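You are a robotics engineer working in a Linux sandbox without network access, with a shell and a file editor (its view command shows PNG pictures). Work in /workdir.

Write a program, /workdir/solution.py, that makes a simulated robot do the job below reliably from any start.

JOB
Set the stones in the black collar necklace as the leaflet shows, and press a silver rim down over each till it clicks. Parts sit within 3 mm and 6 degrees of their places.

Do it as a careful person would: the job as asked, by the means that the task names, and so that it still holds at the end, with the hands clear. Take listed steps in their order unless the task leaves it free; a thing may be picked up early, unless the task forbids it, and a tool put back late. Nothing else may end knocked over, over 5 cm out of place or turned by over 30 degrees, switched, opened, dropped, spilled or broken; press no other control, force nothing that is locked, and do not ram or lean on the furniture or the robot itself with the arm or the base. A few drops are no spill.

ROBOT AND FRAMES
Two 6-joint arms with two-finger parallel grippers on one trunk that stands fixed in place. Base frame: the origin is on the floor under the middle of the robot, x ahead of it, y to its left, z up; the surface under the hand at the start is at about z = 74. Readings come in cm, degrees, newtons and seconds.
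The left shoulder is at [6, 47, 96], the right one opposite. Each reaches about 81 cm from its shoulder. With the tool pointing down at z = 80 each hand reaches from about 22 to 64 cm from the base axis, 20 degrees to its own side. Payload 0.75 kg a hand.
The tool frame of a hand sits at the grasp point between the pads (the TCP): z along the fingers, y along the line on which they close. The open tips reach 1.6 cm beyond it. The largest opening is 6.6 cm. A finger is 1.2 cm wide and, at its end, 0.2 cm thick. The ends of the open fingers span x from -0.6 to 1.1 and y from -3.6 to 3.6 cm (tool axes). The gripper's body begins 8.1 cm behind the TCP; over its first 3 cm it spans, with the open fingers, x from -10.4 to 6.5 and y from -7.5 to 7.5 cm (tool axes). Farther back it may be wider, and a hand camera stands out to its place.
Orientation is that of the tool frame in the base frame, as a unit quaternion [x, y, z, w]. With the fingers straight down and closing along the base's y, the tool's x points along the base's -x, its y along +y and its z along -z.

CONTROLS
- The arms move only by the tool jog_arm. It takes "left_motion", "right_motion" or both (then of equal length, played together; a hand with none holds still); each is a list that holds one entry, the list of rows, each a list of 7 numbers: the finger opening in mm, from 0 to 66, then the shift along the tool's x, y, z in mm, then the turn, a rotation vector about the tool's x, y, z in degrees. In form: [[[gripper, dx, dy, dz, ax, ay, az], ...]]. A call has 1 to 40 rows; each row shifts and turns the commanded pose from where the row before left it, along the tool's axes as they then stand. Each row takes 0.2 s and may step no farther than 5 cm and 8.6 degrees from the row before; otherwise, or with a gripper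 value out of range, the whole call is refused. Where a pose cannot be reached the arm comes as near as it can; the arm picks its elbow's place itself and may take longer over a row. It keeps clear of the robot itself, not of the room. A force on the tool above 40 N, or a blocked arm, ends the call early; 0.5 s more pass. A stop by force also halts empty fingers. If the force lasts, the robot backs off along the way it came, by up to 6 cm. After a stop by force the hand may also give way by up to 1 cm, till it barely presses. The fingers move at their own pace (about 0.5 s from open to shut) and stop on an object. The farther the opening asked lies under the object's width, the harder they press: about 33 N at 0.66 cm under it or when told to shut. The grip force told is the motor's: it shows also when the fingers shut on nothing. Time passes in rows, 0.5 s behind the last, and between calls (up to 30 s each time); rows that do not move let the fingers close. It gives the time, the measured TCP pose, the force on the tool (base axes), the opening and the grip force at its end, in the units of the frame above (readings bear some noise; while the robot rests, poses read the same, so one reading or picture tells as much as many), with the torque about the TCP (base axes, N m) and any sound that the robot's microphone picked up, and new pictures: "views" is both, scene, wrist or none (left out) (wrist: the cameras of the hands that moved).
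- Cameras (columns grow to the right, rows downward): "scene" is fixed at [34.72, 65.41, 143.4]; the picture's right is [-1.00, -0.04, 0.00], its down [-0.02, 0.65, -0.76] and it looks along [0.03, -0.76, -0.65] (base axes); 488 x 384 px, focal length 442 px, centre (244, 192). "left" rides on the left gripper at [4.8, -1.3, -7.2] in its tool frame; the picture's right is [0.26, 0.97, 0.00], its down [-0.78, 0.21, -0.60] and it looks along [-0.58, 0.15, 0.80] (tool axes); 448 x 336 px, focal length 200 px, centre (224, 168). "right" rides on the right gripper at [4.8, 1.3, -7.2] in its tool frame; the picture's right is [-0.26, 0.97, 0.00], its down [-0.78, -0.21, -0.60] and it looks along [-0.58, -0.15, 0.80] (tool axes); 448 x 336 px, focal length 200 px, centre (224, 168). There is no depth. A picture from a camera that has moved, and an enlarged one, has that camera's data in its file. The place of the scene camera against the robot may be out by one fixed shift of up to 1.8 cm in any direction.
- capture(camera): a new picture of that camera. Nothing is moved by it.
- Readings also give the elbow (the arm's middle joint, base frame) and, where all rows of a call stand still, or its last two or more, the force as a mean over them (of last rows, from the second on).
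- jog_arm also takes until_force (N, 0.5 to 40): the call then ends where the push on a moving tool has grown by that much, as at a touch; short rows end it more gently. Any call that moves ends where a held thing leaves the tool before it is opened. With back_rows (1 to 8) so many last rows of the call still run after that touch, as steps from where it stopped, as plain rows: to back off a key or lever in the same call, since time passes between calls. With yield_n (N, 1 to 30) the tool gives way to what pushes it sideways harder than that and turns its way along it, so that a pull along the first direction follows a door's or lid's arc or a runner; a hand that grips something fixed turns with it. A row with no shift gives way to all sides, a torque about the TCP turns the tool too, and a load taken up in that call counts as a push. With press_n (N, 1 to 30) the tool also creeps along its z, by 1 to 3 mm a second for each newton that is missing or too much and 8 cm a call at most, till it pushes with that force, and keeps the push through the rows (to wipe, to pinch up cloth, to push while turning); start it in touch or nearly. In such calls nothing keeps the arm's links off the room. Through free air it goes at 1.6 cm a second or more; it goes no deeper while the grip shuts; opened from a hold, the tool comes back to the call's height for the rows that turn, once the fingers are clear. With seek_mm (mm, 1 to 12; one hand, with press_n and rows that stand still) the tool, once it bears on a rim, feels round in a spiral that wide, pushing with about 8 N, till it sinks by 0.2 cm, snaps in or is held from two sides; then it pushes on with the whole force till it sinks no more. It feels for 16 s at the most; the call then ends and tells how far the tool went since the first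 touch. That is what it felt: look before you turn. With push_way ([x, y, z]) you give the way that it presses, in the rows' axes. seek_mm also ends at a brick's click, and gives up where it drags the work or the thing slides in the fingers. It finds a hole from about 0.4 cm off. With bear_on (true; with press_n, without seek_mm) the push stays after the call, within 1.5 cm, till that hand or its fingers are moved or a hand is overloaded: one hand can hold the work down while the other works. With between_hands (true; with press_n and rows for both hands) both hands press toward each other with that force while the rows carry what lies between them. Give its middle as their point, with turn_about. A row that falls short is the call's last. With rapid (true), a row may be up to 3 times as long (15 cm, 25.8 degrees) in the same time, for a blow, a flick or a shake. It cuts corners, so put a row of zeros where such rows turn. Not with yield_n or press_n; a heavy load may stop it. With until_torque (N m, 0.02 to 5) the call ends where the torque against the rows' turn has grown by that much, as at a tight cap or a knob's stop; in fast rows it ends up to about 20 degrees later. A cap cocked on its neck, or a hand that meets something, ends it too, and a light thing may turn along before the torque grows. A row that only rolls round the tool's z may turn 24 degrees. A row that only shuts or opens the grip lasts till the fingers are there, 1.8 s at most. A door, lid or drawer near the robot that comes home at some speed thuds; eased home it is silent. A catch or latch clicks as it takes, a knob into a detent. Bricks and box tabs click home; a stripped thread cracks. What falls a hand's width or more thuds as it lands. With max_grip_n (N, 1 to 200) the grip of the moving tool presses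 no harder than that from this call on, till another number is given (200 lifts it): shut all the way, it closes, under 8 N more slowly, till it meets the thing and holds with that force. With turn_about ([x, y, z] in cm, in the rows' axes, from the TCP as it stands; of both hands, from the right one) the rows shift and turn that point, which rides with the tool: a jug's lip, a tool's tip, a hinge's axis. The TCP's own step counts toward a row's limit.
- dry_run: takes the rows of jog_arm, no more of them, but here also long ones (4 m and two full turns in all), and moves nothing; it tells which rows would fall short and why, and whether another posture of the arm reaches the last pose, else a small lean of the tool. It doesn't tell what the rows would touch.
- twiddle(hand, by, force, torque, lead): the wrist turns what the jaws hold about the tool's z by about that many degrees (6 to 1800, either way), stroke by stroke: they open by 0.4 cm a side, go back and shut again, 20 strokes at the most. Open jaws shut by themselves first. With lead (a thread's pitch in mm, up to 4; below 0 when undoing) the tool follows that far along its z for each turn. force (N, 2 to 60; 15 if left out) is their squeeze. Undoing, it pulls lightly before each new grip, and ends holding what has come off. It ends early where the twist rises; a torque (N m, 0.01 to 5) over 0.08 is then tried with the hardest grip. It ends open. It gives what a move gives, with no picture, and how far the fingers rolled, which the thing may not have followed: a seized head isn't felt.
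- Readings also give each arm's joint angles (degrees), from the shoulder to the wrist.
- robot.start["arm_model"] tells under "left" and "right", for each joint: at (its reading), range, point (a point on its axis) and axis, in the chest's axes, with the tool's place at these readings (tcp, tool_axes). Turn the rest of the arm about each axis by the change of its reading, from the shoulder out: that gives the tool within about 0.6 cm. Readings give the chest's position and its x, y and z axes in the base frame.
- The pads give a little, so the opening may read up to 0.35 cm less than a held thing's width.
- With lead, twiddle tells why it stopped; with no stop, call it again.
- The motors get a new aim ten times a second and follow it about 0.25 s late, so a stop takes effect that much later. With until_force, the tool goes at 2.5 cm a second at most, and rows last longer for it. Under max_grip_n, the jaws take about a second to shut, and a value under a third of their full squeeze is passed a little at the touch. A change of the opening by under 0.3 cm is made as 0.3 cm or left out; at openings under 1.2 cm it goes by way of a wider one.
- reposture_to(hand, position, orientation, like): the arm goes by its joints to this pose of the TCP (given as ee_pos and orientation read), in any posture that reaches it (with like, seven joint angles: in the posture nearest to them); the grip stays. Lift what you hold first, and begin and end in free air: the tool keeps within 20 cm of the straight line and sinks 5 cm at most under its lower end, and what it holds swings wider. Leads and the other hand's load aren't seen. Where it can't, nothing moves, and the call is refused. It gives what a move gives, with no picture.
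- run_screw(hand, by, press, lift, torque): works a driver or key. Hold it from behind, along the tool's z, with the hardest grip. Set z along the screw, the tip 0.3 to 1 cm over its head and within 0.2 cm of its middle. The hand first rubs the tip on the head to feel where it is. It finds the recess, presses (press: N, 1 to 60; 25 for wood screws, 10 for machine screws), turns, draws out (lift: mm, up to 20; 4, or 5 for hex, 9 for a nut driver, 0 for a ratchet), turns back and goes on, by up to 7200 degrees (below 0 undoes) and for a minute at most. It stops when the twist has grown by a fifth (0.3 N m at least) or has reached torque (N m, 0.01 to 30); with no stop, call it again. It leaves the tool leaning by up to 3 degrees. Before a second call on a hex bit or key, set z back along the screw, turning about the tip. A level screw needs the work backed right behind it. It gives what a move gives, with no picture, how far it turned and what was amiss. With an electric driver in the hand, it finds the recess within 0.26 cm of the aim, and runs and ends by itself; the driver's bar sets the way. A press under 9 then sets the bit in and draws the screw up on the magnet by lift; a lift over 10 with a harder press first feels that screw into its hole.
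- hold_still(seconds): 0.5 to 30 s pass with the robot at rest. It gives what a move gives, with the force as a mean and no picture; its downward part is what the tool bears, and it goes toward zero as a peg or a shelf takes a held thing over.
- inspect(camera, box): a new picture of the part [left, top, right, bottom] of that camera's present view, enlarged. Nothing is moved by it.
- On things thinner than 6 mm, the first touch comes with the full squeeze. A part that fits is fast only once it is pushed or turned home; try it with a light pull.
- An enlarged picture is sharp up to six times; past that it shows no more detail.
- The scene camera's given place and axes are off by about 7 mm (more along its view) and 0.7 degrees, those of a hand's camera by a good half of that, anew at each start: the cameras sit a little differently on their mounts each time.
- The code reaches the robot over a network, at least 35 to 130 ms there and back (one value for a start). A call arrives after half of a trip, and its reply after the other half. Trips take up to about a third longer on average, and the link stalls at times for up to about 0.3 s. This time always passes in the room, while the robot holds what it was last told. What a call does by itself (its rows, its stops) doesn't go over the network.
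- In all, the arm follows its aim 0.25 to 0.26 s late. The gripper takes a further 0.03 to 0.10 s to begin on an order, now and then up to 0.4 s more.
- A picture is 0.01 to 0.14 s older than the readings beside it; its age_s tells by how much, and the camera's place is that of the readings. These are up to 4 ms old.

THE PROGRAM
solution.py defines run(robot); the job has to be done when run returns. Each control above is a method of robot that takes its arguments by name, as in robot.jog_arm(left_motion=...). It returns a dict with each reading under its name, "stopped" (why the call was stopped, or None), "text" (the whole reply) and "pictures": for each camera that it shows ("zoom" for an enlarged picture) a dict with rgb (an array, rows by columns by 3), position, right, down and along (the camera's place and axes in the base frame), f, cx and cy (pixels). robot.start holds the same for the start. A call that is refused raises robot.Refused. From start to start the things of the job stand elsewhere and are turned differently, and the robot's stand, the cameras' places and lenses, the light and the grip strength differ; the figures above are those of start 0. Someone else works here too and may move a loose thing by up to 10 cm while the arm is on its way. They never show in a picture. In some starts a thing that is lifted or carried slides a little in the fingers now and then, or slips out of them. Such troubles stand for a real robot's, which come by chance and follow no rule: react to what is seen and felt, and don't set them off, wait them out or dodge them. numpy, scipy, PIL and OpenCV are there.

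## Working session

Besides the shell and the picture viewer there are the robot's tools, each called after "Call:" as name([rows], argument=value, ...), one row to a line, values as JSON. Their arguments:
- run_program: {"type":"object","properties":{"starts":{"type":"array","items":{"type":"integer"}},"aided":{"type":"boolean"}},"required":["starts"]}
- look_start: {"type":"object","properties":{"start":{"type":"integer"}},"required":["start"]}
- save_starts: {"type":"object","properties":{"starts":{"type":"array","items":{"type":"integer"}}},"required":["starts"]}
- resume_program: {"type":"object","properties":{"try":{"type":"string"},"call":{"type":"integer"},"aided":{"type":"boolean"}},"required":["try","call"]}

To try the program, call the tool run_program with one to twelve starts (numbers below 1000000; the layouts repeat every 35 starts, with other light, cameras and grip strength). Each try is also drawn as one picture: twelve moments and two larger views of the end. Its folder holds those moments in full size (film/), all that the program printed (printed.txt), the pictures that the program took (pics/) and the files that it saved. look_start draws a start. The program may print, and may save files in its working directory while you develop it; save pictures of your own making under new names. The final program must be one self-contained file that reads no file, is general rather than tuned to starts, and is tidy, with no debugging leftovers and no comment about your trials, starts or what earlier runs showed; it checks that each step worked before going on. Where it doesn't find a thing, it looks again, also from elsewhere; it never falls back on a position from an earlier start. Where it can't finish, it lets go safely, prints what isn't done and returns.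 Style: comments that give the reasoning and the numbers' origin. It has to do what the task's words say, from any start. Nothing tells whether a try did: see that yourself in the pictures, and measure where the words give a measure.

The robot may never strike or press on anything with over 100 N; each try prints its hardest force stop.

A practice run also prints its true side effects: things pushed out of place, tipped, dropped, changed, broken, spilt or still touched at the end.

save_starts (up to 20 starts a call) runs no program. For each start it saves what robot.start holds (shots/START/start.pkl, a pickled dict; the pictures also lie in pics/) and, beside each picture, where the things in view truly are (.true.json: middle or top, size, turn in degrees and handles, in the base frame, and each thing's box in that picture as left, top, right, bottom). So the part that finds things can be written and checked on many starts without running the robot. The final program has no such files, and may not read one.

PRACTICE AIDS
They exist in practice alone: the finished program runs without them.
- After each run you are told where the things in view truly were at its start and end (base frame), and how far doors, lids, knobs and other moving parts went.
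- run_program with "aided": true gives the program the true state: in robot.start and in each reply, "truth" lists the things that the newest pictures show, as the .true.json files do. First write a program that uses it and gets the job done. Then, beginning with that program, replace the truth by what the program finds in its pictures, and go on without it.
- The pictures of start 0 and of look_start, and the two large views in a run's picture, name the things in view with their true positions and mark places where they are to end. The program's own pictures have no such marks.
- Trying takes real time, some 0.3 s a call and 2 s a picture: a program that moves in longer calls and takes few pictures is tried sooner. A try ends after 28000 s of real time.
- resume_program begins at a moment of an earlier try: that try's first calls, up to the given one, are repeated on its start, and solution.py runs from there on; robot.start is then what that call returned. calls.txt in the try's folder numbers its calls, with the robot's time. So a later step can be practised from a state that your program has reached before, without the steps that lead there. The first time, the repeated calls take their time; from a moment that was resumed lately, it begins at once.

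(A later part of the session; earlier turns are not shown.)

```bash
cd /workdir/dev; cat src/70_eyes.py src/60_plan.py
```

```text
# ---------------------------------------------------------------- looking about
def parking(arm):
    """Over the table's near corner on the arm's own side, clear of the other arm's work."""
    return np.array([28, -42. * MIRROR[arm.side], 97]), turn(1, 180)


def steep(sight):
    return (angle_between(sight, -UP) / 25) ** 2


class Lookout:
    """Works one arm at a time, and keeps the room's model up to date with the hands' cameras."""

    def __init__(self, robot):
        self.robot = robot
        self.arms = [Arm(robot, side) for side in MIRROR]
        # The collar has to be in the reach of both hands, so the search for it starts straight ahead.
        self.room = Room((np.array([56, 0, TABLE_GUESS + BOARD_THICK]), np.eye(3)))

    def use(self, arm):
        if arm is not self.arm:
            travel(self.arm, self.room, parking(self.arm))
            self.arm = arm

    def look_at(self, point, distance, half_height, wish, arms=None):
        """A picture of a point from about that distance; wish(sight lines, joints) is the cost of a view."""
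        rise(self.arm, self.room, .3)
        for farther in (1, 1.3, 1.7):
            options = []
            for arm in arms or self.arms:
                q, sight, cost = views(arm, self.room, point, distance * farther)
                if len(q):
                    cost = cost + wish(sight, q) + .3 * effort(q, arm.q) + 2.5 * (arm is not self.arm)
                    options += [(cost[i], arm, q[i]) for i in np.argsort(cost)[:6]]
            for _, arm, goal in sorted(options, key=lambda option: option[0]):
                path = way_to(arm, self.room, goal)
                if path is not None:
                    self.use(arm)
                    arm.follow(path)
                    return arm.look(point, half_height, .15)
        raise Failed("no view")

    def get_ready(self):
        """Find where each camera sits on its hand, where the collar is and how far each joint reads wrong."""
        for arm in self.arms:
            arm.restart(inverse(arm.side, *parking(arm)))
        for arm in self.arms:
            self.use(arm)
            for opening in (4.5, 3.5, 5.5):
                arm.grip(opening)
                if fit_mount(arm):
                    break
                # The fingertips didn't stand out against what is behind them.
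                travel(arm, self.room, (arm.pose[0] + [4, 7 * MIRROR[arm.side], 0], parking(arm)[1]))
            else:
                raise Failed(f"the {arm.side} camera doesn't find its fingertips")
        self.find_collar()
        sightings = []
        for arm in self.arms[::1 if self.arm is self.arms[0] else -1]:
            used = []

            def unlike_before(sight, q):
                apart = np.min([np.linalg.norm((q - other) * [1, 1, 1, 1, 1, .3], axis=1) for other in used], 0) if used else 0
                return steep(sight) / 3 - apart / 15

            for distance in (42, 34, 26, 20, 20, 17):
                middle = compose(self.room.collar, ([-2, 0, DISC_TOP], np.eye(3)))[0]
                picture = self.look_at(middle, distance, 11, unlike_before, [arm])
                used.append(picture.q)
                yaw = rotation_vector(self.room.collar[1])[2]
                fit = search_collar(picture, self.room.collar[0], 5, yaw + np.arange(-9, 10, 3))
                if fit:
                    sightings.append((arm, picture, fit, arm.doubt(fit.pose[0])))
                    calibrate(self.arms, self.room, sightings)

    def find_collar(self):
        for shift in ([0, 0, 0], [-6, -14, 0], [-6, 14, 0], [-14, 0, 0]):
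            point = self.room.collar[0] + shift
            picture = self.look_at(point, 42, 24, lambda sight, q: steep(sight))
            fit = search_collar(picture, point, 22, np.arange(0, 360, 5))
            if fit:
                return self.room.move_collar(fit.pose)
        raise Failed("the collar is not to be seen")

    def survey(self, middle, radius, enough=lambda: False, handled=True):
        """Look over the table within that radius, picture by picture, till all of it is seen or enough is found."""
        room = self.room
        cells = np.array([[x, y, room.board_top] for x in range(21, 80, 3) for y in range(-66, 67, 3)])
        cells = cells[room.on_table(cells) & (np.linalg.norm((cells - middle)[:, :2], axis=1) < radius)]
        cells = cells[(room.beside_collar(cells) > 0) | handled]
        while len(cells) and not enough():
            # A picture takes in some 11 cm all round; go on where that brings most, the arm's own side first.
            gain = (np.linalg.norm(cells[:, None] - cells, axis=2) < 11).sum(1)
            far = np.linalg.norm(cells - SHOULDER[self.arm.side], axis=1) + np.linalg.norm(cells - self.arm.pose[0], axis=1)
            target = cells[np.argmax(gain - .4 * far)]
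            seen = np.linalg.norm(cells - target, axis=1) < 4
            try:
                picture = self.look_at(target, 32, 12, lambda sight, q: steep(sight))
            except Halted:
                raise
            except Failed:
                cells = cells[~seen]
                continue
            seen |= np.all([picture.shows(cells + offset) for offset in circle(0, 3, 2.4)[0]], 0)
            cells = cells[~seen]
            for part in spot_parts(picture, room, target, handled):
                self.note(part)

    def note(self, part):
        """Enter a part in the room, unless it is one that is known better already."""
        room = self.room
        cup = room.cup_near(part.middle, .6)
        if cup and not part.kind.hue and not any(other.cup is cup for other in room.parts):
            return  # an empty cup is a ring too
        for other in room.parts:
            apart = np.linalg.norm((other.middle - part.middle)[:2])
            if other.cup:
                if apart < (1.2 if other.kind is part.kind or (other.kind in RIMS and not part.kind.hue) else 0):
                    return
            elif apart < 2.2 and (other.kind is part.kind or not (other.kind.hue and part.kind.hue)):
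                # Colour is surer than a ring.
                if not other.examined and (bool(part.kind.hue), part.merit) > (bool(other.kind.hue), other.merit):
                    other.kind, other.pose, other.merit = part.kind, part.pose, part.merit
                return
        room.parts.append(part)

    def examine(self, part):
        """Make sure of a part's kind and pose from two close, slanting views; says whether it may be there."""
        room, pictures, point = self.room, [], part.middle

        def slanting(sight, q):
            # From straight above, a part looks much the same either way up.
            cost = ((angle_between(sight, -UP) - 40) / 10) ** 2 + sum(4 * (angle_between(sight, old) < 25) for old in part.sights)
            for picture in pictures:
                cost += (np.maximum(55 - angle_between(sight, point - picture.pose[0]), 0) / 12) ** 2
            return cost

        for _ in range(2):
            picture = self.look_at(point, 16, 4, slanting, [self.arm] if pictures else None)
            pictures.append(narrowed(picture, part.kind, point))
            part.sights.append(point - picture.pose[0])
            if (pictures[-1].heeded * picture.free).sum() < (1.5 * part.kind.radius * picture.scale(point)) ** 2:
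                return False
        kind, fits, lead = recognise(pictures, room, [part.kind] if part.kind.hue else RIMS, point)
        share = sum(fit.matched for fit in fits) / max(sum(fit.length for fit in fits), 12)
        axis = fits[0].pose[1][:, 2]
        middle = crossing(pictures, [fit.pose[0] + axis * kind.height / 2 for fit in fits])
        if share < .33 or middle[2] > room.board_top + TALLEST:
            return False  # there is nothing, or it is printed on the leaflet
        by_collar = room.beside_collar(middle) < 1
        if by_collar:
            pose = middle - axis * kind.height / 2, axes_along(axis)
        else:
            # With nothing to lean on, a part that is nearly level is level.
            if angle_between(axis, UP) < (12 if abs(room.beside_board(middle)) < 2.5 else 25):
                axis = UP
            pose = resting(room, kind, middle + 20 * UP, middle, axis)
        part.kind, part.pose = kind, pose
        # A rim mirrors the wood, so that only some 0.4 of its outline may show; but among the cups as much fits by
        # chance. A poor fit off the pictures' middle only tells where to look.
        enough = .6 if np.linalg.norm((middle - point)[:2]) > 1 else .5 if lead < 2 or by_collar else .38
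        if share > enough and lead > 1:
            part.examined, part.merit, part.sights = True, np.inf, []
            room.leaflet = max(room.leaflet, room.local(middle)[0] + kind.radius + .8)
        return len(part.sights) < 6
# ---------------------------------------------------------------- choosing a grasp
# The fingers always close level and across the part's axis. A grasp then has one angle of its own, its slant:
# the lean that the tool has when the part in it is level.
TIP_GAP = .25                   # the fingertips stay this far over the part's base, so that it can enter its cup
LEAN_RANGE = -56, 46            # beyond these the gripper's body is lower than the fingertips' ground
ON_EDGE = 93                    # a part is top-heavy: from under 87 degrees it rocks over, from over 99 it falls
HEADINGS = np.arange(0, 360, 7.5)
DETOUR = 14                     # the cost of laying a part down and taking it up again


def wrapped(degrees):
    return (degrees + 180) % 360 - 180


def slant_of(axis_in_tool):
    return np.degrees(np.arctan2(axis_in_tool[..., 0], -axis_in_tool[..., 2]))


def pad_point(limits):
    """Where the grip point goes in the tool frame: as far inside the pads as it can while, for each (lean, depth)
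    of the limits, the fingertips reach no more than the depth below it."""
    x, back = (grid.ravel() for grid in np.meshgrid(np.arange(-.2, .9, .02), np.arange(0, .7, .02)))
    inside = np.min([back, x - TIP_BACK + SLOPE_BACK * back, TIP_FRONT + SLOPE_FRONT * back - x], 0)
    worth = np.minimum(inside, .45) - .05 * (abs(x - .35) + back)
    for lean, depth in limits:
        sine, cosine = np.sin(np.radians(lean)), np.cos(np.radians(lean))
        worth -= 10 * np.maximum(back * cosine + np.maximum((x - TIP_BACK) * sine, (x - TIP_FRONT) * sine) - depth, 0)
    best = worth.argmax()
    return np.array([x[best], 0, TIP_Z - back[best]])


def flop(arm, q):
    """Near 1 where the hand's weight doesn't hold the wrist to one side of its play, so that it may swing unseen."""
    elbow, wrist, tcp, axes = links(arm.side, q)
    moment = np.cross(tcp + axes @ [-2, 0, -10] - wrist, UP)
    forearm = unit(wrist - elbow)
    about = np.stack([forearm, unit(np.cross(forearm, axes[..., 2]))])
    return np.exp(-((about * moment).sum(-1) / .8) ** 2).sum(0)


def stance_cost(arm, room, poses, opening, posts, beside_board=False):
    """What speaks against having the tool in each of these poses; infinite where it can't be."""
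    q = arm.joints_for(poses)
    cost = strain(q)
    good = np.flatnonzero(np.isfinite(cost))
    if len(good):
        local = hand_points(opening)
        body = local[:, 2] < -8
        points = poses[0][good, None] + local @ np.swapaxes(poses[1][good], 1, 2)
        gaps, height = room.gaps(points, posts), points[..., 2] - room.board_top
        board = above(room.beside_board(points), height)
        fingers = np.minimum(gaps, board if beside_board else np.inf)[:, ~body].min(1)
        hand = np.min([gaps, board, height + BOARD_THICK], 0)[:, body].min(1)
        cost[good] += np.where((fingers > -.2) & (hand > .15), 0, np.inf) + .7 * flop(arm, q[good]) \
            + 6 * np.exp(-np.maximum(fingers, -.2) / .15) + np.exp(-np.maximum(fingers, 0) / .6) \
            + 5 * np.exp(-np.maximum(hand, 0) / .5)
    return cost


def repeats(axes, part):
    """What has failed is better not done the same way again: a cost for each earlier stance within 22 degrees."""
    return sum(3 * (np.einsum("nij,ij->n", axes, before) > 2.85) for before in part.stances)


@dataclass
class Put:
    cost: float
    axes: np.ndarray
    spot: np.ndarray = None  # where the grip point is to be; None for the part's cup
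    tilt: float = 0


@dataclass
class Plan:
    cost: float
    arm: Arm
    axes: np.ndarray
    pad: np.ndarray
    opening: float


class Planner:
    """Finds how a part can be brought to a cup, or a step nearer to it."""

    def __init__(self, arms, room, part, cup):
        self.arms, self.room, self.part, self.cup, self.kind = arms, room, part, cup, part.kind
        self.lies_in = room.cup_near(part.pose[0], 1)
        self.posts = room.posts([part, self.lies_in] if self.lies_in else [part])
        self.posts_at_cup = room.posts([part, cup])
        self.spots = {}
        # What setting the part costs at best, and the arms that come near that.
        costs = [min(self.into_cup(arm, slant, pad_point([(slant, GRIP_HEIGHT - TIP_GAP)])).cost for slant in range(-36, 39, 6))
                 for arm in arms]
        self.least = min(costs)
        self.takers = [arm for arm, cost in zip(arms, costs) if cost <= self.least + 4]

    def into_cup(self, arm, slant, pad):
        if not -40 <= slant <= 40:
            return Put(np.inf, None)
        axes = tool_axes(HEADINGS, slant)
        point = grip_point(self.cup.pose(self.room.collar))
        cost = stance_cost(arm, self.room, (point - axes @ pad, axes), 2 * self.kind.radius + .3, self.posts_at_cup)
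        # From about 22 degrees of lean the camera sees the cup best.
        return Put(cost.min() + ((slant - 22) / 30) ** 2, axes[cost.argmin()])

    def free_spots(self, arm, takers):
        """A few places with nothing near, in easy reach of this arm and of one of those that take the part on."""
        if (arm, takers) not in self.spots:
            room = self.room
            grid = np.array([[x, y, 0.] for x in range(28, 58, 2) for y in range(-36, 37, 2)])
            room_round = np.min([(np.linalg.norm(grid[:, None, :2] - self.posts[:, :2], axis=2) - self.posts[:, 3]).min(1),
                                 abs(room.beside_board(grid)) + .5], 0)

            def stretch(hand):
                return (np.maximum(abs(np.linalg.norm((grid - SHOULDER[hand.side])[:, :2], axis=1) - 46) - 5, 0) / 5) ** 2

            cost = stretch(arm) + np.min([stretch(taker) for taker in takers], 0) + 60 * np.exp(-room_round / 1.1) \
                + .02 * np.linalg.norm((grid - self.part.middle)[:, :2], axis=1) + .1 * np.maximum(32 - grid[:, 0], 0)
            spots = self.spots[arm, takers] = []
            for _ in range(3):
                best = grid[cost.argmin()]
                spots.append((cost.min(), best + room.ground(best) * UP))
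                cost = np.where(np.linalg.norm(grid - best, axis=1) < 7, np.inf, cost)
        return self.spots[arm, takers]

    def onto_table(self, arm, slant, pad):
        """Lay the part flat, or nearly so that it drops flat. Where the tool can't lean far enough for that, as with
        a part that lay upside down, stand it on its edge: that leaves a quarter turn for the next grasp."""
        best = Put(np.inf, None)
        tilts = [tilt for size in (0, 10, 20, ON_EDGE, ON_EDGE + 4) for tilt in {size, -size}
                 if LEAN_RANGE[0] <= wrapped(slant + tilt) <= LEAN_RANGE[1]]
        for tilt in [tilt for tilt in tilts if abs(tilt) < 45] or tilts:
            lean, on_edge = wrapped(slant + tilt), abs(tilt) > 45
            axes = tool_axes(HEADINGS, lean)
            for spot_cost, spot in self.free_spots(arm, (arm,) if on_edge else tuple(self.takers)):
                point = spot + self.kind.rest_height(tilt) * UP
                cost = spot_cost + stance_cost(arm, self.room, (point - axes @ pad, axes), 2 * self.kind.radius + 1.2, self.posts)
                if on_edge:
                    # The next grasp comes from the side of the part's top.
                    again = tool_axes(HEADINGS + 180 * (tilt < 0), 36)
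                    cost += DETOUR + abs(tilt) - ON_EDGE + stance_cost(arm, self.room, (point - again @ pad, again), 2 * self.kind.radius + 1.2, self.posts)
                else:
                    cost += (tilt / 10) ** 2
                if DETOUR + cost.min() < best.cost:
                    best = Put(DETOUR + cost.min(), axes[cost.argmin()], point, tilt)
        return best

    def grasps(self):
        """The ways to take the part as it lies, each with its slant."""
        part, kind, room = self.part, self.kind, self.room
        level = abs(part.axis[2]) > .96
        azimuth = np.degrees(np.arctan2(part.axis[1], part.axis[0]))
        point = grip_point(part.pose)
        depth = kind.rest_height(part.tilt) - TIP_GAP + .05 * (part.tilt > 90)
        if self.lies_in and kind.hue:
            # The fingers have to close over the cup's wall, or they take the collar.
            depth = np.clip(point[2] - room.board_top - CUP_TOP - .2, .03, depth)
        for headings in [HEADINGS] if level else [azimuth + back + np.array([-6, 0, 6]) for back in (0, 180)]:
            upright = part.axis @ tool_axes(headings, 0)
            for slant in range(-180, 180, 3):
                leans = wrapped(slant - slant_of(upright))
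                lean = np.median(leans)
                if not LEAN_RANGE[0] <= lean <= LEAN_RANGE[1]:
                    continue
                # The fingertips keep off the ground here, and off it again when the part is level or on its edge.
                later = (slant, GRIP_HEIGHT - TIP_GAP) if LEAN_RANGE[0] - 20 <= slant <= LEAN_RANGE[1] + 20 else \
                    (slant - ON_EDGE * np.sign(slant), kind.radius - TIP_GAP)
                pad = pad_point([(lean, depth), later])
                axes = tool_axes(headings, leans)
                extra = (upright[:, 1] / .08) ** 2 + np.where((leans < LEAN_RANGE[0]) | (leans > LEAN_RANGE[1]), np.inf, 0)
                # From a low camera the part's distance is unsure, and caught off its middle it is squeezed out.
                extra += repeats(axes, part) + (max(-lean - 15, 0) / 8) ** 2
                for arm in self.arms:
                    for spare in (1.2, .6):
                        opening = 2 * kind.radius + spare
                        cost = extra + (1.2 - spare) * 3 + stance_cost(arm, room, (point - axes @ pad, axes), opening, self.posts,
                                                                       level and room.beside_board(point) > .4)
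                        if np.isfinite(cost.min()):
                            yield slant, Plan(cost.min(), arm, axes[cost.argmin()], pad, opening)
                        if cost.min() < 3 or not np.isfinite(strain(arm.joints_for((point - axes @ pad, axes)))).any():
                            break

    def best(self):
        """The grasp that is best together with what follows it, or None."""
        grasps = sorted(self.grasps(), key=lambda entry: entry[1].cost)
        least, best = np.inf, None
        for slant, plan in grasps:
            if plan.cost < least:
                total = plan.cost + self.into_cup(plan.arm, slant, plan.pad).cost
                least, best = (total, plan) if total < least else (least, best)
        for slant, plan in grasps:
            if plan.cost + DETOUR + self.least < least:
                total = plan.cost + self.onto_table(plan.arm, slant, plan.pad).cost + self.least
                least, best = (total, plan) if total < least else (least, best)
        if best:
            best.cost = least
        return best


def pressing(arms, room, rim, arm_out):
    """How to press on a rim's top face with both fingertips, or None. The tool always leans a little, so that it is
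    known which corner of the tips bears; but not much, since a leaning wrist gives way under the push."""
    radius, posts = STONE_RADII[rim.kind.size], room.posts([rim.cup])
    top = rim.cup.pose(room.collar, CUP_FLOOR + RIM_HEIGHT)[0]
    best = Plan(np.inf, None, None, None, 2 * radius + .06)  # the face runs from 0.15 within the radius to 0.35 beyond
    for arm in arms:
        for lean in (-15, -9, 9, 15, 21, 27, 33, 39):
            axes, corner = tool_axes(HEADINGS, lean), np.array([TIP_BACK if lean > 0 else TIP_FRONT, 0, TIP_Z])
            poses = top - axes @ corner, axes
            cost = stance_cost(arm, room, poses, best.opening, posts) + repeats(axes, rim) + (lean / 25) ** 2 + (lean < 0) \
                + .3 * np.nan_to_num(effort(arm.joints_for(poses), arm.q)) + 1.5 * (arm is not arm_out)
            if cost.min() < best.cost:
                best = Plan(cost.min(), arm, axes[cost.argmin()], corner, best.opening)
    return best if best.arm else None
```

```bash
cd /workdir/dev; cat src/80_hands.py
```

```text
# ---------------------------------------------------------------- taking and setting a part
SQUEEZE = .8        # cm under a part's width: from 0.66 on the grip has its full 33 N
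PAD_GIVE = .11      # cm that the opening then reads under the width, give or take 0.06
CENTRED = .08       # cm: a rim's mouth is that much wider than the cup, and a stone's chamfer more
HOVER = .8          # of a part's base over its seat: clear of the cup's wall, and little enough for a stone to drop
GRIP_PUSHES = (7,)                  # N; from about 13 on, a rim that has caught on its cup slides in the fingers
TIP_PUSHES = 10, 16, 21, 25, 28     # N; a push fit needs up to about 25, and with friction 30 would read as a stop


class CollarLost(Failed):
    def __init__(self):
        super().__init__("the collar isn't where it was")


def good(fit, share=.42):
    return fit.length > 2 and fit.matched > share * fit.length


def tip_heights(tool, opening, pose):
    """How far the corners of the fingertips lie over the plane of this pose's base."""
    corners = np.vstack([finger_section(side, opening, 0) for side in (1, -1)]) @ tool[1].T + tool[0]
    return (corners - pose[0]) @ pose[1][:, 2]


def regain(arm, room):
    """After a stop: up by rows, which need no knowledge of the aim, and then tell the robot the aim anew."""
    for height in (2, 1):
        try:
            rise(arm, room, height)
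        except Halted:
            continue
    for share in (.1, .5, 1):
        try:
            return arm.restart(drawn_in(arm.q, share))
        except arm.robot.Refused:
            continue


class Setter(Lookout):
    def __init__(self, robot):
        super().__init__(robot)
        self.part = None    # the part in the hand
        self.held = None    # and its pose in the tool frame

    def lower(self, position, axes):
        """A short way in nearly free air; the last cm is left to Arm.ease."""
        arm = self.arm
        goal = arm.joints_for((position, axes))
        if not np.isfinite(goal).all():
            raise Failed("out of reach")
        arm.follow(np.linspace(arm.q, goal, 3)[1:])

    def take(self, part, plan):
        """Close the fingers on a part, going by two pictures on the way down."""
        self.use(plan.arm)
        arm, kind, pose = self.arm, part.kind, part.pose

        def over(axes, height):
            return grip_point(pose) - axes @ plan.pad + height * UP

        tips = tip_heights((over(plan.axes, 0), plan.axes), plan.opening, (pose[0], np.eye(3))).min() + pose[0][2]
        clear = kind.hull(pose)[:, 2].max() - tips + .4
        arm.opening = plan.opening
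        part.stances.append(plan.axes)
        part.examined = False
        travel(arm, self.room, (over(plan.axes, clear + 2.7), plan.axes))
        for reach in (1.6, .8):
            picture = narrowed(arm.look(grip_point(pose), 3.2), kind, pose[0])
            fit = refit(picture, kind, pose, reach, [.4] * 3 + [1 if part.tilt < 1 else 3] * 3)
            # The two pictures agree within 0.1 cm or so, unless one of the fits is wrong.
            if not good(fit) or (reach < 1 and np.linalg.norm((fit.pose[0] - pose[0])[:2]) > .45):
                raise Failed(f"the {kind.name} isn't where it was")
            pose = fit.pose[0], pose[1] if part.tilt < 1 else fit.pose[1]
            if reach > 1:
                self.lower(over(plan.axes, clear), plan.axes)
        for height, within in ((clear - .3, .25), (.5, .25), (0, 0), (0, .2)):
            if np.linalg.norm(over(arm.pose[1], height) - arm.pose[0]) > within:
                arm.ease(over(arm.pose[1], height))
        if arm.pose[0][2] > over(arm.pose[1], .4)[2]:
            raise Failed(f"the fingers don't get down beside the {kind.name}")
        arm.grip(2 * kind.radius - SQUEEZE)
        # The next size, and a stone's cup, are at least 0.3 cm wider or narrower.
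        if abs(arm.width + PAD_GIVE - 2 * kind.radius) > .17:
            raise Failed(f"what the fingers hold isn't as wide as the {kind.name}")
        # Closing centres the part between the fingers and squares it to them.
        position, axes = relative(arm.pose, pose)
        axis = unit(axes[:, 2] * [1, 0, 1])
        self.part, self.held = part, (grip_point((position, axes)) * [1, 0, 1] - GRIP_HEIGHT * axis, axes_along(axis))
        self.room.load = kind.hull(self.held)

    def lift(self):
        """Lift the part and see just how it sits in the fingers."""
        arm, part = self.arm, self.part
        self.withdraw()
        picture = arm.look(grip_point(compose(arm.pose, self.held)), 2.5)
        expected = compose(picture.tool, self.held)
        fit = refit(picture, part.kind, expected, .4, [.1] * 3 + [1.5 if part.tilt < 1 else 3] * 3)
        self.held = relative(picture.tool, fit.pose)
        if not self.watch_hold(picture):
            raise Failed(f"the {part.kind.name} sits badly in the fingers")

    def watch_hold(self, picture):
        """Follow the part if it has slid in the fingers; says whether its pose there is known."""
        kind, pose = self.part.kind, compose(picture.tool, self.held)
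        if self.arm.empty:
            raise Failed(f"the {kind.name} slipped out")
        stayed = align(picture, lambda at: kind.outline(at, picture.pose[0]), pose, [.01] * 3 + [.1] * 3, [1.5])
        free = refit(picture, kind, pose, .6, [.2] * 3 + [6] * 3)
        # A free fit always gains a little, and may catch on the cup behind; so it has to be clearly better.
        slid = merit(free) > merit(stayed) + .2 * stayed.length and good(free, .5)
        if slid:
            self.held = relative(picture.tool, free.pose)
        return slid or good(stayed, .3)

    def release(self, spare):
        self.part, self.room.load = None, NO_LOAD
        self.arm.grip(self.arm.width + spare)

    def withdraw(self):
        """Up and away, the first cm slowly."""
        self.arm.ease(self.arm.pose[0] + .9 * UP, touching=True)
        rise(self.arm, self.room, .8)

    def let_go(self, spare):
        self.release(spare)
        self.withdraw()

    def lay_down(self, put):
        """Set the part on the table or the board, feeling for it, since its height is only known to some mm."""
        arm, part = self.arm, self.part

        def over(axes, height):
            return put.spot - axes @ grip_point(self.held) + height * UP

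        travel(arm, self.room, (over(put.axes, 4.5), put.axes))
        self.lower(over(put.axes, 1.4), put.axes)
        arm.ease(over(arm.pose[1], .6))
        for depth in (.3, .7, 1.1):
            arm.ease(over(arm.pose[1], -depth), touching=True)
            if arm.pose[0][2] > over(arm.pose[1], .3 - depth)[2]:
                break
        arm.relax()
        pose = compose(arm.pose, self.held)
        middle = pose[0] + pose[1][:, 2] * part.kind.height / 2
        part.pose = resting(self.room, part.kind, middle + 20 * UP, middle, pose[1][:, 2] if abs(put.tilt) > 45 else UP)
        part.stances = []
        self.let_go(1.2)

    def line_up(self, cup, axes, hover, centred):
        """Bring the held part, or else the point of the hand that self.held names, to hover over a cup. Hand and cup
        are measured in the same picture, so the arm's errors drop out. Gives the cup's seat as this arm sees it,
        or None if the part has slid and needs a new stance."""
        arm, room, part = self.arm, self.room, self.part
        seat, slant = cup.pose(room.collar)[0], slant_of(self.held[1][:, 2])

        def over(axes, height):
            return seat - axes @ self.held[0] + height * UP

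        travel(arm, room, (over(axes, 3.5), axes))
        for look in range(14):
            picture = arm.look(seat + .6 * UP, 6)
            if part:
                self.watch_hold(picture)
                if abs(slant_of(self.held[1][:, 2]) - slant) > 3:
                    rise(arm, room)
                    return None
                picture.block(part.kind.hull(compose(picture.tool, self.held), .05))
            fit = track_collar(arm, room, picture)
            if not good(fit):
                raise CollarLost()
            seat = cup.pose(fit.pose)[0]
            miss = arm.pose[0] - over(arm.pose[1], 0)
            if look == 0:
                # Where there is a stone already, its dome has to be cleared.
                self.lower(over(axes, 1.4 if part and part.kind.hue else 2), axes)
            elif look > 1 and np.hypot(*miss[:2]) < centred * np.clip((look - 1) / 4, 1, 2) and miss[2] < hover + .2:
                return seat
            else:
                arm.ease(over(arm.pose[1], hover))
        raise Failed("the hand won't line up with the cup")

    def press(self, rim, goal, pushes):
        """Go down to the goal and push harder and harder till the rim clicks; then take the hand away."""
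        arm = self.arm
        arm.clicked = False
        try:
            arm.ease(goal, touching=True)
            arm.push(3, arm.q)
            anchor = arm.q
            for newtons in pushes:
                if not arm.clicked:
                    arm.push(newtons, anchor)
            if self.part:
                # A light push stays on till the fingers are open, or the hand may spring back and take the rim along.
                arm.push(3, arm.q)
                self.release(.8)
            arm.relax()
            self.withdraw()
        except Halted:
            # Let go before anything else, or the rim takes the collar up with it.
            self.release(.5)
            regain(arm, self.room)
        finally:
            rim.fast = arm.clicked
            if rim.fast:
                rim.cup = self.room.cup_near(rim.pose[0], 1)

    def see_collar(self, picture, cup, kind):
        """The collar in this picture, whatever lies in this cup masked; notes where it has got to."""
        free = picture.free.copy()
        picture.block(kind.hull(cup.pose(self.room.collar), .3))
        fit = track_collar(self.arm, self.room, picture)
        picture.free = free
        if not good(fit):
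            raise CollarLost()
        self.room.move_collar(fit.pose)
        return fit.pose

    def sits_in(self, picture, kind, cup):
        """Whether a stone lies in the middle of its cup, or a rim well enough on it to be pressed."""
        seat = cup.pose(self.see_collar(picture, cup, kind))
        if kind.hue:
            # Under 0.1 cm when it is seated, over 0.2 when it rides on the wall.
            return colour_miss(picture, kind, seat, self.room.rimmed(cup)) < .16
        fit = refit(picture, kind, seat, .8, [.4, .4, .1, 5, 5, 5])
        position, axes = relative(seat, fit.pose)
        # A rim that rests on its cup is seen within 0.25 cm of the middle, one that is cocked from 0.37 on.
        return good(fit) and np.hypot(*position[:2]) < .31 and angle_between(axes[:, 2], UP) < 12 \
            and framed(picture, kind, fit.pose)

    def check_seat(self, part, cup):
        """Look from where the hand is, and in doubt from a little farther off."""
        point = cup.pose(self.room.collar, 1)[0]
        sits = self.sits_in(self.arm.look(point, 6), part.kind, cup) or part.fast \
            or self.sits_in(self.look_at(point, 16, 6, lambda sight, q: steep(sight), [self.arm]), part.kind, cup)
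        part.cup = cup if sits else None
        if not sits:
            raise Failed(f"the {part.kind.name} doesn't sit right")

    def set_in(self, cup, seat):
        """From the hover: drop the stone, or push the rim on. Lowered any farther, a stone would be cocked by the
        fingertips landing on the cup's wall."""
        arm, part = self.arm, self.part
        part.pose, part.stances = cup.pose(self.room.collar), []
        if part.kind.hue:
            self.let_go(.5)
        else:
            self.press(part, seat - arm.pose[1] @ self.held[0] + (RESTING + .1) * UP, GRIP_PUSHES)
        self.check_seat(part, cup)

    def press_home(self, rim):
        """Press on the top face of a rim that rests on its cup."""
        plan = pressing(self.arms, self.room, rim, self.arm)
        if plan is None:
            raise Failed(f"there is no way to press the {rim.kind.name}")
        rim.stances.append(plan.axes)
        self.use(plan.arm)
        arm = self.arm
        arm.opening, self.held = plan.opening, (plan.pad, plan.axes.T)
        # The face is 0.5 cm wide, so the fingertips needn't be as well centred as a part.
        seat = self.line_up(rim.cup, plan.axes, RESTING + RIM_HEIGHT + .4, 1.6 * CENTRED)
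        self.press(rim, seat - arm.pose[1] @ plan.pad + (RESTING + RIM_HEIGHT - .1) * UP, TIP_PUSHES)
        self.check_seat(rim, rim.cup)
        if not rim.fast:
            raise Failed(f"the {rim.kind.name} didn't click")
```

```bash
cd /workdir/dev; cat src/90_main.py src/30_arm.py
```

```text
# ---------------------------------------------------------------- the job
STEPS = 48      # for each kind of part: two that both lie upside down take about fifteen
SURVEY = 9      # steps that a new survey of the whole table counts for
TRIES = 4       # a part that can't be lifted in so many may be a phantom, so everything is looked for anew
PRESSES = 4     # a rim that hasn't clicked after so many is taken off and set anew


class Job(Setter):
    def __init__(self, robot):
        super().__init__(robot)
        self.lost_at = None     # where a part was last known that isn't there any more
        self.reviewed = False   # whether the stones have been seen in their cups since a part was last taken
        self.steps_left = dict.fromkeys(STONES + RIMS, STEPS)

    def open_cups(self, kind):
        """The cups that are ready for a part of this kind, from right to left."""
        room = self.room
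        cups = [cup for cup in room.cups if cup.size == kind.size
                and sum(part.cup is cup for part in room.parts) == (0 if kind.hue else 1)]
        return sorted(cups, key=lambda cup: cup.pose(room.collar)[0][1])

    def unpressed(self, kind):
        return [part for part in self.room.parts if part.kind is kind and kind in RIMS and part.cup and not part.fast]

    def loose(self, kinds):
        """The parts of these kinds that aren't in a cup or on one, the surest first."""
        return sorted((part for part in self.room.parts if part.kind in kinds and not part.cup), key=lambda part: -part.merit)

    def all_seen(self):
        wanted = len(self.room.cups)
        return len(self.loose(STONES)) >= wanted and sum(part.merit > SURE for part in self.loose(RIMS)) >= wanted \
            and len(self.loose(SPARES)) >= len(SPARES)

    def forget(self, part):
        self.room.parts.remove(part)
        if part.kind.hue or part.merit > SURE:
            self.lost_at = part.middle

    def search(self, kind):
        """A part is wanting: it was taken for another size, was moved, has rolled off or was overlooked."""
        while kind in RIMS and not self.loose([kind]):
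            doubtful = [part for part in self.loose(RIMS) if not part.examined]
            if not doubtful:
                break
            part = min(doubtful, key=lambda part: (abs(part.kind.size - kind.size), -part.merit))
            if not self.examine(part):
                self.forget(part)
        if not self.loose([kind]) and self.lost_at is None:
            self.survey_anew(kind)

    def survey_anew(self, kind):
        self.steps_left[kind] -= SURVEY
        for part in self.loose(STONES + RIMS):
            self.room.parts.remove(part)
        self.survey(self.room.collar[0], 60)

    def choose(self, kind):
        """The part to go on with, and its cup."""
        room, cups = self.room, self.open_cups(kind)
        parts = sorted(self.loose([kind])[:len(cups)], key=lambda part: part.middle[1])
        if not parts:
            return None, None
        # What lies on the collar is in the way, so it comes first; else begin on the side of the arm that is out.
        part = next((part for part in parts if room.beside_collar(part.middle) < 0), parts[-1 if self.arm.side == "left" else 0])
        if len(parts) == len(cups) and room.beside_collar(part.middle) > 0:
            return part, cups[parts.index(part)]
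        return part, min(cups, key=lambda cup: np.linalg.norm(cup.pose(room.collar)[0] - part.middle))

    def step(self, kind):
        """Bring one part of this kind home, or a step nearer to that."""
        for rim in self.unpressed(kind):
            if len(rim.stances) < PRESSES:
                return self.press_home(rim)
            rim.cup = None
        # A rim is only put over a stone that is known to be there; but one that lies on the collar would hide it.
        if kind in RIMS and not self.reviewed and all(self.room.beside_collar(rim.middle) > 0 for rim in self.loose(RIMS)):
            self.reviewed = True
            return self.review_stones(False)
        if self.lost_at is not None:
            middle, self.lost_at, count = self.lost_at, None, len(self.loose([kind]))
            self.survey(middle, 13, lambda: sum(part.merit > SURE or bool(kind.hue) for part in self.loose([kind])) > count)
        part, cup = self.choose(kind)
        if part is None:
            return self.search(kind)
        if part.tries == TRIES:
            return self.survey_anew(kind)
        if not part.examined:
            if not self.examine(part):
                return self.forget(part)
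            if part.kind is not kind or not part.examined:
                return
        part.tries += 1
        planner = Planner(self.arms, self.room, part, cup)
        if self.pick_up(planner):
            self.deliver(planner)
        else:
            self.make_room(part)

    def pick_up(self, planner):
        """Says whether there was a way to."""
        plan = planner.best()
        if plan:
            self.reviewed = False
            self.take(planner.part, plan)
            self.lift()
            self.part.tries = 0
        return plan is not None

    def planner_for(self, part):
        """For a part that is only to be laid aside, any cup of its size will do."""
        return Planner(self.arms, self.room, part, next(cup for cup in self.room.cups if cup.size == part.kind.size))

    def make_room(self, part):
        """No hand gets at this part: see if its neighbours are really there, and lay the nearest one aside."""
        def apart(other):
            return np.linalg.norm(other.middle - part.middle)

        neighbours = sorted((other for other in self.loose(STONES + RIMS + SPARES) if 0 < apart(other) < 7), key=apart)
        phantoms = [other for other in neighbours if not other.examined and not self.examine(other)]
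        for other in phantoms:
            self.forget(other)
        if phantoms:
            return
        for planner in (self.planner_for(other) for other in neighbours if other.examined and other.kind not in SPARES):
            if self.pick_up(planner):
                return self.put_aside(planner)
        part.examined = False
        raise Failed(f"there is no way to take the {part.kind.name}")

    def deliver(self, planner):
        """Take the held part to its cup; where this hand can't do that with this hold, lay it down for a better one."""
        for _ in range(3):
            put = planner.into_cup(self.arm, slant_of(self.held[1][:, 2]), grip_point(self.held))
            if put.cost > planner.least + 2 * DETOUR or tip_heights(ORIGIN, self.arm.width, self.held).min() < -.05:
                break
            seat = self.line_up(planner.cup, put.axes, HOVER, CENTRED)
            if seat is not None:
                return self.set_in(planner.cup, seat)
        self.put_aside(planner)

    def put_aside(self, planner):
        put = planner.onto_table(self.arm, slant_of(self.held[1][:, 2]), grip_point(self.held))
        if put.axes is None:
            # No free place suits this hold, so the part goes back to where it came from.
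            put = Put(0, self.part.stances[-1], grip_point(self.part.pose), self.part.tilt)
        self.lay_down(put)

    def view_collar(self, distance):
        middle = compose(self.room.collar, ([-5, 0, CUP_TOP], np.eye(3)))[0]
        return self.look_at(middle, distance, 10, lambda sight, q: steep(sight))

    def review_stones(self, rimmed):
        """See that the bare stones, or those under rims, are still in their cups: at a glance, and in doubt from near."""
        room, picture = self.room, self.view_collar(24)
        fit = track_collar(self.arm, room, picture)
        for part in [part for part in room.parts if part.cup and part.kind.hue and room.rimmed(part.cup) == rimmed]:
            if not good(fit) or colour_miss(picture, part.kind, part.cup.pose(fit.pose), rimmed) > .25:
                point = part.cup.pose(room.collar, 1)[0]
                self.look_at(point, 16, 6, lambda sight, q: steep(sight))
                self.attempt(self.check_seat, part, part.cup)

    def recover(self, why):
        """Get the hand free and empty after a step has failed."""
        arm, part = self.arm, self.part
        fell_at = arm.pose[0]
        if not part:
            arm.grip(max(arm.opening, arm.width + .6))
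        if isinstance(why, Halted):
            regain(arm, self.room)
        if part and arm.empty:
            self.release(1)
            self.room.parts.remove(part)
            self.lost_at = fell_at
        rise(arm, self.room)
        if isinstance(why, CollarLost):
            self.find_collar()
        if self.part:
            self.put_aside(self.planner_for(part))

    def attempt(self, action, *arguments):
        """Do a step; if it fails, clear up after it. Says whether it went through."""
        try:
            action(*arguments)
            return True
        except Failed as failure:
            why = failure
        for _ in range(3):
            print(f"Trying again: {why}.")
            try:
                self.recover(why)
                break
            except Failed as failure:
                why = failure
        return False

    def next_kind(self):
        """The leaflet's order: the stones from the middle outward, and then the rims in the same way."""
        return next((kind for kind in STONES + RIMS
                     if (self.open_cups(kind) or self.unpressed(kind)) and self.steps_left[kind] > 0), None)

    def work(self):
        if not any(self.attempt(self.get_ready) for _ in range(2)):
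            return
        self.attempt(self.survey, self.room.collar[0], 46, self.all_seen, False)
        while kind := self.next_kind():
            self.steps_left[kind] -= 1
            self.attempt(self.step, kind)
        self.attempt(self.review_stones, True)

    def clear_hands(self):
        """One hand is parked already; the other stands back so far that its fingertips are over 25 cm from the work."""
        if self.part:
            self.let_go(1)
        self.view_collar(36)


def run(robot):
    job = Job(robot)
    job.work()
    job.attempt(job.clear_hands) or job.attempt(job.clear_hands)
    for kind in STONES + RIMS:
        done = sum(part.fast or bool(kind.hue and part.cup) for part in job.room.parts if part.kind is kind)
        wanting = sum(cup.size == kind.size for cup in job.room.cups) - done
        if wanting:
            print(f"Not done: {wanting} x {kind.name}.")
# ---------------------------------------------------------------- one arm
# A joint stands still while its aim lies within this many degrees of it (friction over stiffness, measured
# as half the lost motion when the joint is reversed).
FRICTION = np.array([.15, 1.13, .46, .13, .24, .23])
# What the joints may lie off their corrected readings (degrees): the wrist has play that no reading shows.
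PLAY = np.array([.1, .1, .1, .4, .4, .4])
STIFFNESS = np.array([43, 265, 227, 10.4, 37, 10.4])  # N m per radian, from the force told against the lag
WIDE = 6.6


class Failed(Exception):
    """A step didn't work."""


class Halted(Failed):
    """A move ended early, so the arm's aim isn't known any more."""


def camera_pose(shot):
    axes = np.array([shot["right"], shot["down"], shot["along"]]).T
    return np.array(shot["position"], float), Rotation.from_matrix(axes).as_matrix()


def sag(side, q):
    """How far (degrees) the weight of the links pulls each joint past its aim; fitted to the readings at rest."""
    reach = np.stack(links(side, q)[:3], -2)[..., :2] - SHOULDER[side][:2]
    shoulder = np.linalg.norm(reach, axis=-1) @ [.0178, .015, .007]
    return shoulder[..., None] * np.eye(6)[1] + .35 * np.eye(6)[2]


class Arm:
    """Poses are true ones as far as they are known: the joints' readings are corrected by self.offsets."""

    def __init__(self, robot, side):
        self.robot, self.side = robot, side
        self.offsets, self.bias = np.zeros(6), np.zeros(6)
        self.opening, self.clicked = WIDE, False
        self.read(robot.start)
        self.full_view = robot.start["pictures"][side]
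        self.mount = relative(forward(side, self.q), camera_pose(self.full_view))
        self.aim = self.q - sag(side, self.q)

    def read(self, reply):
        self.reply, self.width = reply, reply[self.side + "_width"]
        self.force = np.array(reply[self.side + "_wrist_force"])
        self.clicked |= "snap" in str(reply.get("heard"))
        q = np.array(reply[self.side + "_joint angles"])[REAL_JOINTS]
        pose = np.array(reply[self.side + "_ee_pos"]), Rotation.from_quat(reply[self.side + "_orientation"]).as_matrix()
        # Joints and pose are both rounded; weighted by their rounding errors they give the joints more finely.
        weights = 1 / np.array([.004] * 3 + [.033] * 3)
        system = np.vstack([jacobian(self.side, q) * weights[:, None], np.eye(6) / .03])
        misses = np.r_[twist_between(forward(self.side, q), pose) * weights, np.zeros(6)]
        self.q = q + np.linalg.lstsq(system, misses, rcond=None)[0]

    @property
    def pose(self):
        return forward(self.side, self.q + self.offsets)

    @property
    def empty(self):
        """Whether the fingers have shut as far as they were told."""
        return self.width < self.opening + .25

    @property
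    def lag(self):
        """How far each joint's aim pulls ahead of it."""
        return self.aim + sag(self.side, self.q) - self.bias - self.q

    def joints_for(self, pose):
        return inverse(self.side, *pose) - self.offsets

    def restart(self, q):
        """Go by the joints; unlike rows, this tells the robot its aim outright."""
        position, axes = forward(self.side, q)
        self.read(self.robot.reposture_to(hand=self.side, position=position.tolist(), like=np.insert(q, 2, 0).tolist(),
                                          orientation=Rotation.from_matrix(axes).as_quat().tolist()))
        self.aim = q

    def send(self, aims, **options):
        """Take the aim through these joint angles, one row each unless a row would be too long."""
        rows, last = [], self.aim
        for aim in aims:
            for n in range(1, 99):
                position, axes = forward(self.side, np.linspace(last, aim, n + 1))
                shifts = np.einsum("nji,nj->ni", axes[:-1], np.diff(position, axis=0)) * 10
                turns = rotation_vector(np.swapaxes(axes[:-1], 1, 2) @ axes[1:])
                if np.linalg.norm(shifts, axis=1).max() < 49 and np.linalg.norm(turns, axis=1).max() < 8.5:
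                    break
            rows += np.c_[np.full(n, self.opening * 10), shifts, turns].tolist()
            last = aim
        for first in range(0, len(rows), 40):
            self.read(self.robot.jog_arm(**{self.side + "_motion": [rows[first:first + 40]]}, **options))
            why = self.reply["stopped"] or next((key for key in self.reply if "out of reach" in key), None)
            if why:
                self.aim = self.q.copy()
                raise Halted(why)
        self.aim = last

    def follow(self, path):
        """Run along these joint angles, each joint's aim leading by its friction. Ends within some mm."""
        steps = np.diff(np.vstack([self.q, path]), axis=0)
        lead = np.empty_like(path)
        last = np.clip(self.lag, -FRICTION, FRICTION)
        for i, step in enumerate(steps):
            lead[i] = last = np.where(abs(step) > .01, np.sign(step) * FRICTION, last)
        aims = path - sag(self.side, path) + lead + self.bias * [0, 1, 0, 0, 0, 0]
        # At rest no joint is left pulling, or it would creep on; only the shoulder stays ready to go down.
        rest = aims[-1] - lead[-1] + FRICTION * [0, .7, 0, 0, 0, 0]
        self.send([*aims, aims[-1], aims[-1], rest])
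        self.bias = np.where(abs(steps[-1]) > .01, aims[-1] + sag(self.side, self.q) - self.q - lead[-1], self.bias)

    def ease(self, goal, touching=False, pace=.25):
        """Bring the TCP straight to a near goal. The commanded orientation has coarse steps, so it is left as it is;
        the shift is chosen such that the joints which friction lets go of take the TCP there."""
        way = goal - self.pose[0]
        moves = jacobian(self.side, self.q + self.offsets)[:3]
        position, axes = forward(self.side, self.aim)
        per_shift = np.linalg.inv(jacobian(self.side, self.aim))[:, :3]
        lag, before = self.lag, self.q
        rows = int(np.linalg.norm(way) / pace) + 1
        moved, aims = np.zeros(6), []
        for row in range(1, rows + 1):
            shift = np.zeros(3)
            for _ in range(150):
                pull = lag + per_shift @ shift
                slide = pull - np.clip(pull, -FRICTION, FRICTION)
                miss = way * row / rows - moves @ (moved + slide)
                if miss @ miss < .01 ** 2:
                    break
                shift += .4 * miss
            lag, moved, position = pull - slide, moved + slide, position + shift
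            aims.append(inverse(self.side, position, axes))
        self.send([*aims, aims[-1]])
        if touching:
            return
        # A joint that moved is at the edge of its friction, and none can be past it.
        lag = np.where(abs(self.q - before) > .04 + .2 * FRICTION * [0, .2, 1, 0, 0, 0],
                       np.sign(self.q - before) * FRICTION, np.clip(self.lag, -FRICTION, FRICTION))
        self.bias += .6 * (self.lag - lag)

    def push(self, newtons, anchor):
        """Set each joint's pull such that the fingertips press straight down with about that force. The joints that
        could take them sideways are drawn back to the anchor's angles, or the loose board would creep along."""
        motion = jacobian(self.side, self.q + self.offsets)
        lever = motion[2] + np.cross(np.radians(motion[3:].T), self.pose[1][:, 2] * TIP_Z)[:, 2]
        pulls = np.degrees(-newtons * np.degrees(lever) / 100 / STIFFNESS)
        # The shoulder has to slide for the force to rise, and its friction grows with the load.
        pulls[1] = 1.3 * pulls[1] + FRICTION[1]
        self.send([*self.aim + np.outer([.35, .7, 1, 1, 1], pulls - self.lag + (anchor - self.q) * [1, 0, 0, 1, 1, 1])])

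    def relax(self):
        """Take all pull off the joints, so that the hand doesn't spring when it lets go."""
        for _ in range(2):
            self.send([*self.aim + np.outer([.5, 1, 1], FRICTION * [0, .3, 0, 0, 0, 0] - self.lag)])

    def grip(self, opening):
        self.opening = min(opening, WIDE)
        self.send([self.aim] * 3)

    def look(self, point, half_height, margin=.08):
        """An enlarged picture that shows at least so many cm round the point, the fingers masked with that margin."""
        full = self.full_view
        size = np.array(full["rgb"].shape[1::-1])
        local = relative(compose(self.pose, self.mount), (point, np.eye(3)))[0]
        # Past six times there is no more detail.
        half = size / 2 * np.clip(half_height * full["f"] / local[2] / (size[1] / 2), 1 / 6, 1)
        middle = np.clip(local[:2] / local[2] * full["f"] + [full["cx"], full["cy"]], half, size - half)
        box = np.round(np.r_[middle - half, middle + half]).astype(int).tolist()
        shot = self.robot.inspect(camera=self.side, box=box)["pictures"]["zoom"]
        # The camera's told place is out by a shift that doesn't turn with the hand, so it is taken from the joints.
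        tool = self.pose
        picture = Picture(shot, compose(tool, self.mount))
        picture.q, picture.tool = self.q, tool
        if margin:
            for side in (1, -1):
                corners = np.vstack([finger_section(side, self.width, back, margin) for back in (0, 7)])
                picture.block(corners @ tool[1].T + tool[0])
        return picture

    def doubt(self, point):
        """Covariance of the pose in which a thing at that point is seen, from the play in the joints."""
        motion = jacobian(self.side, self.q)
        motion[:3] += np.cross(np.radians(motion[3:].T), point - self.pose[0]).T
        return motion @ np.diag(PLAY ** 2) @ motion.T + np.diag([.03 ** 2] * 3 + [.1 ** 2] * 3)
```

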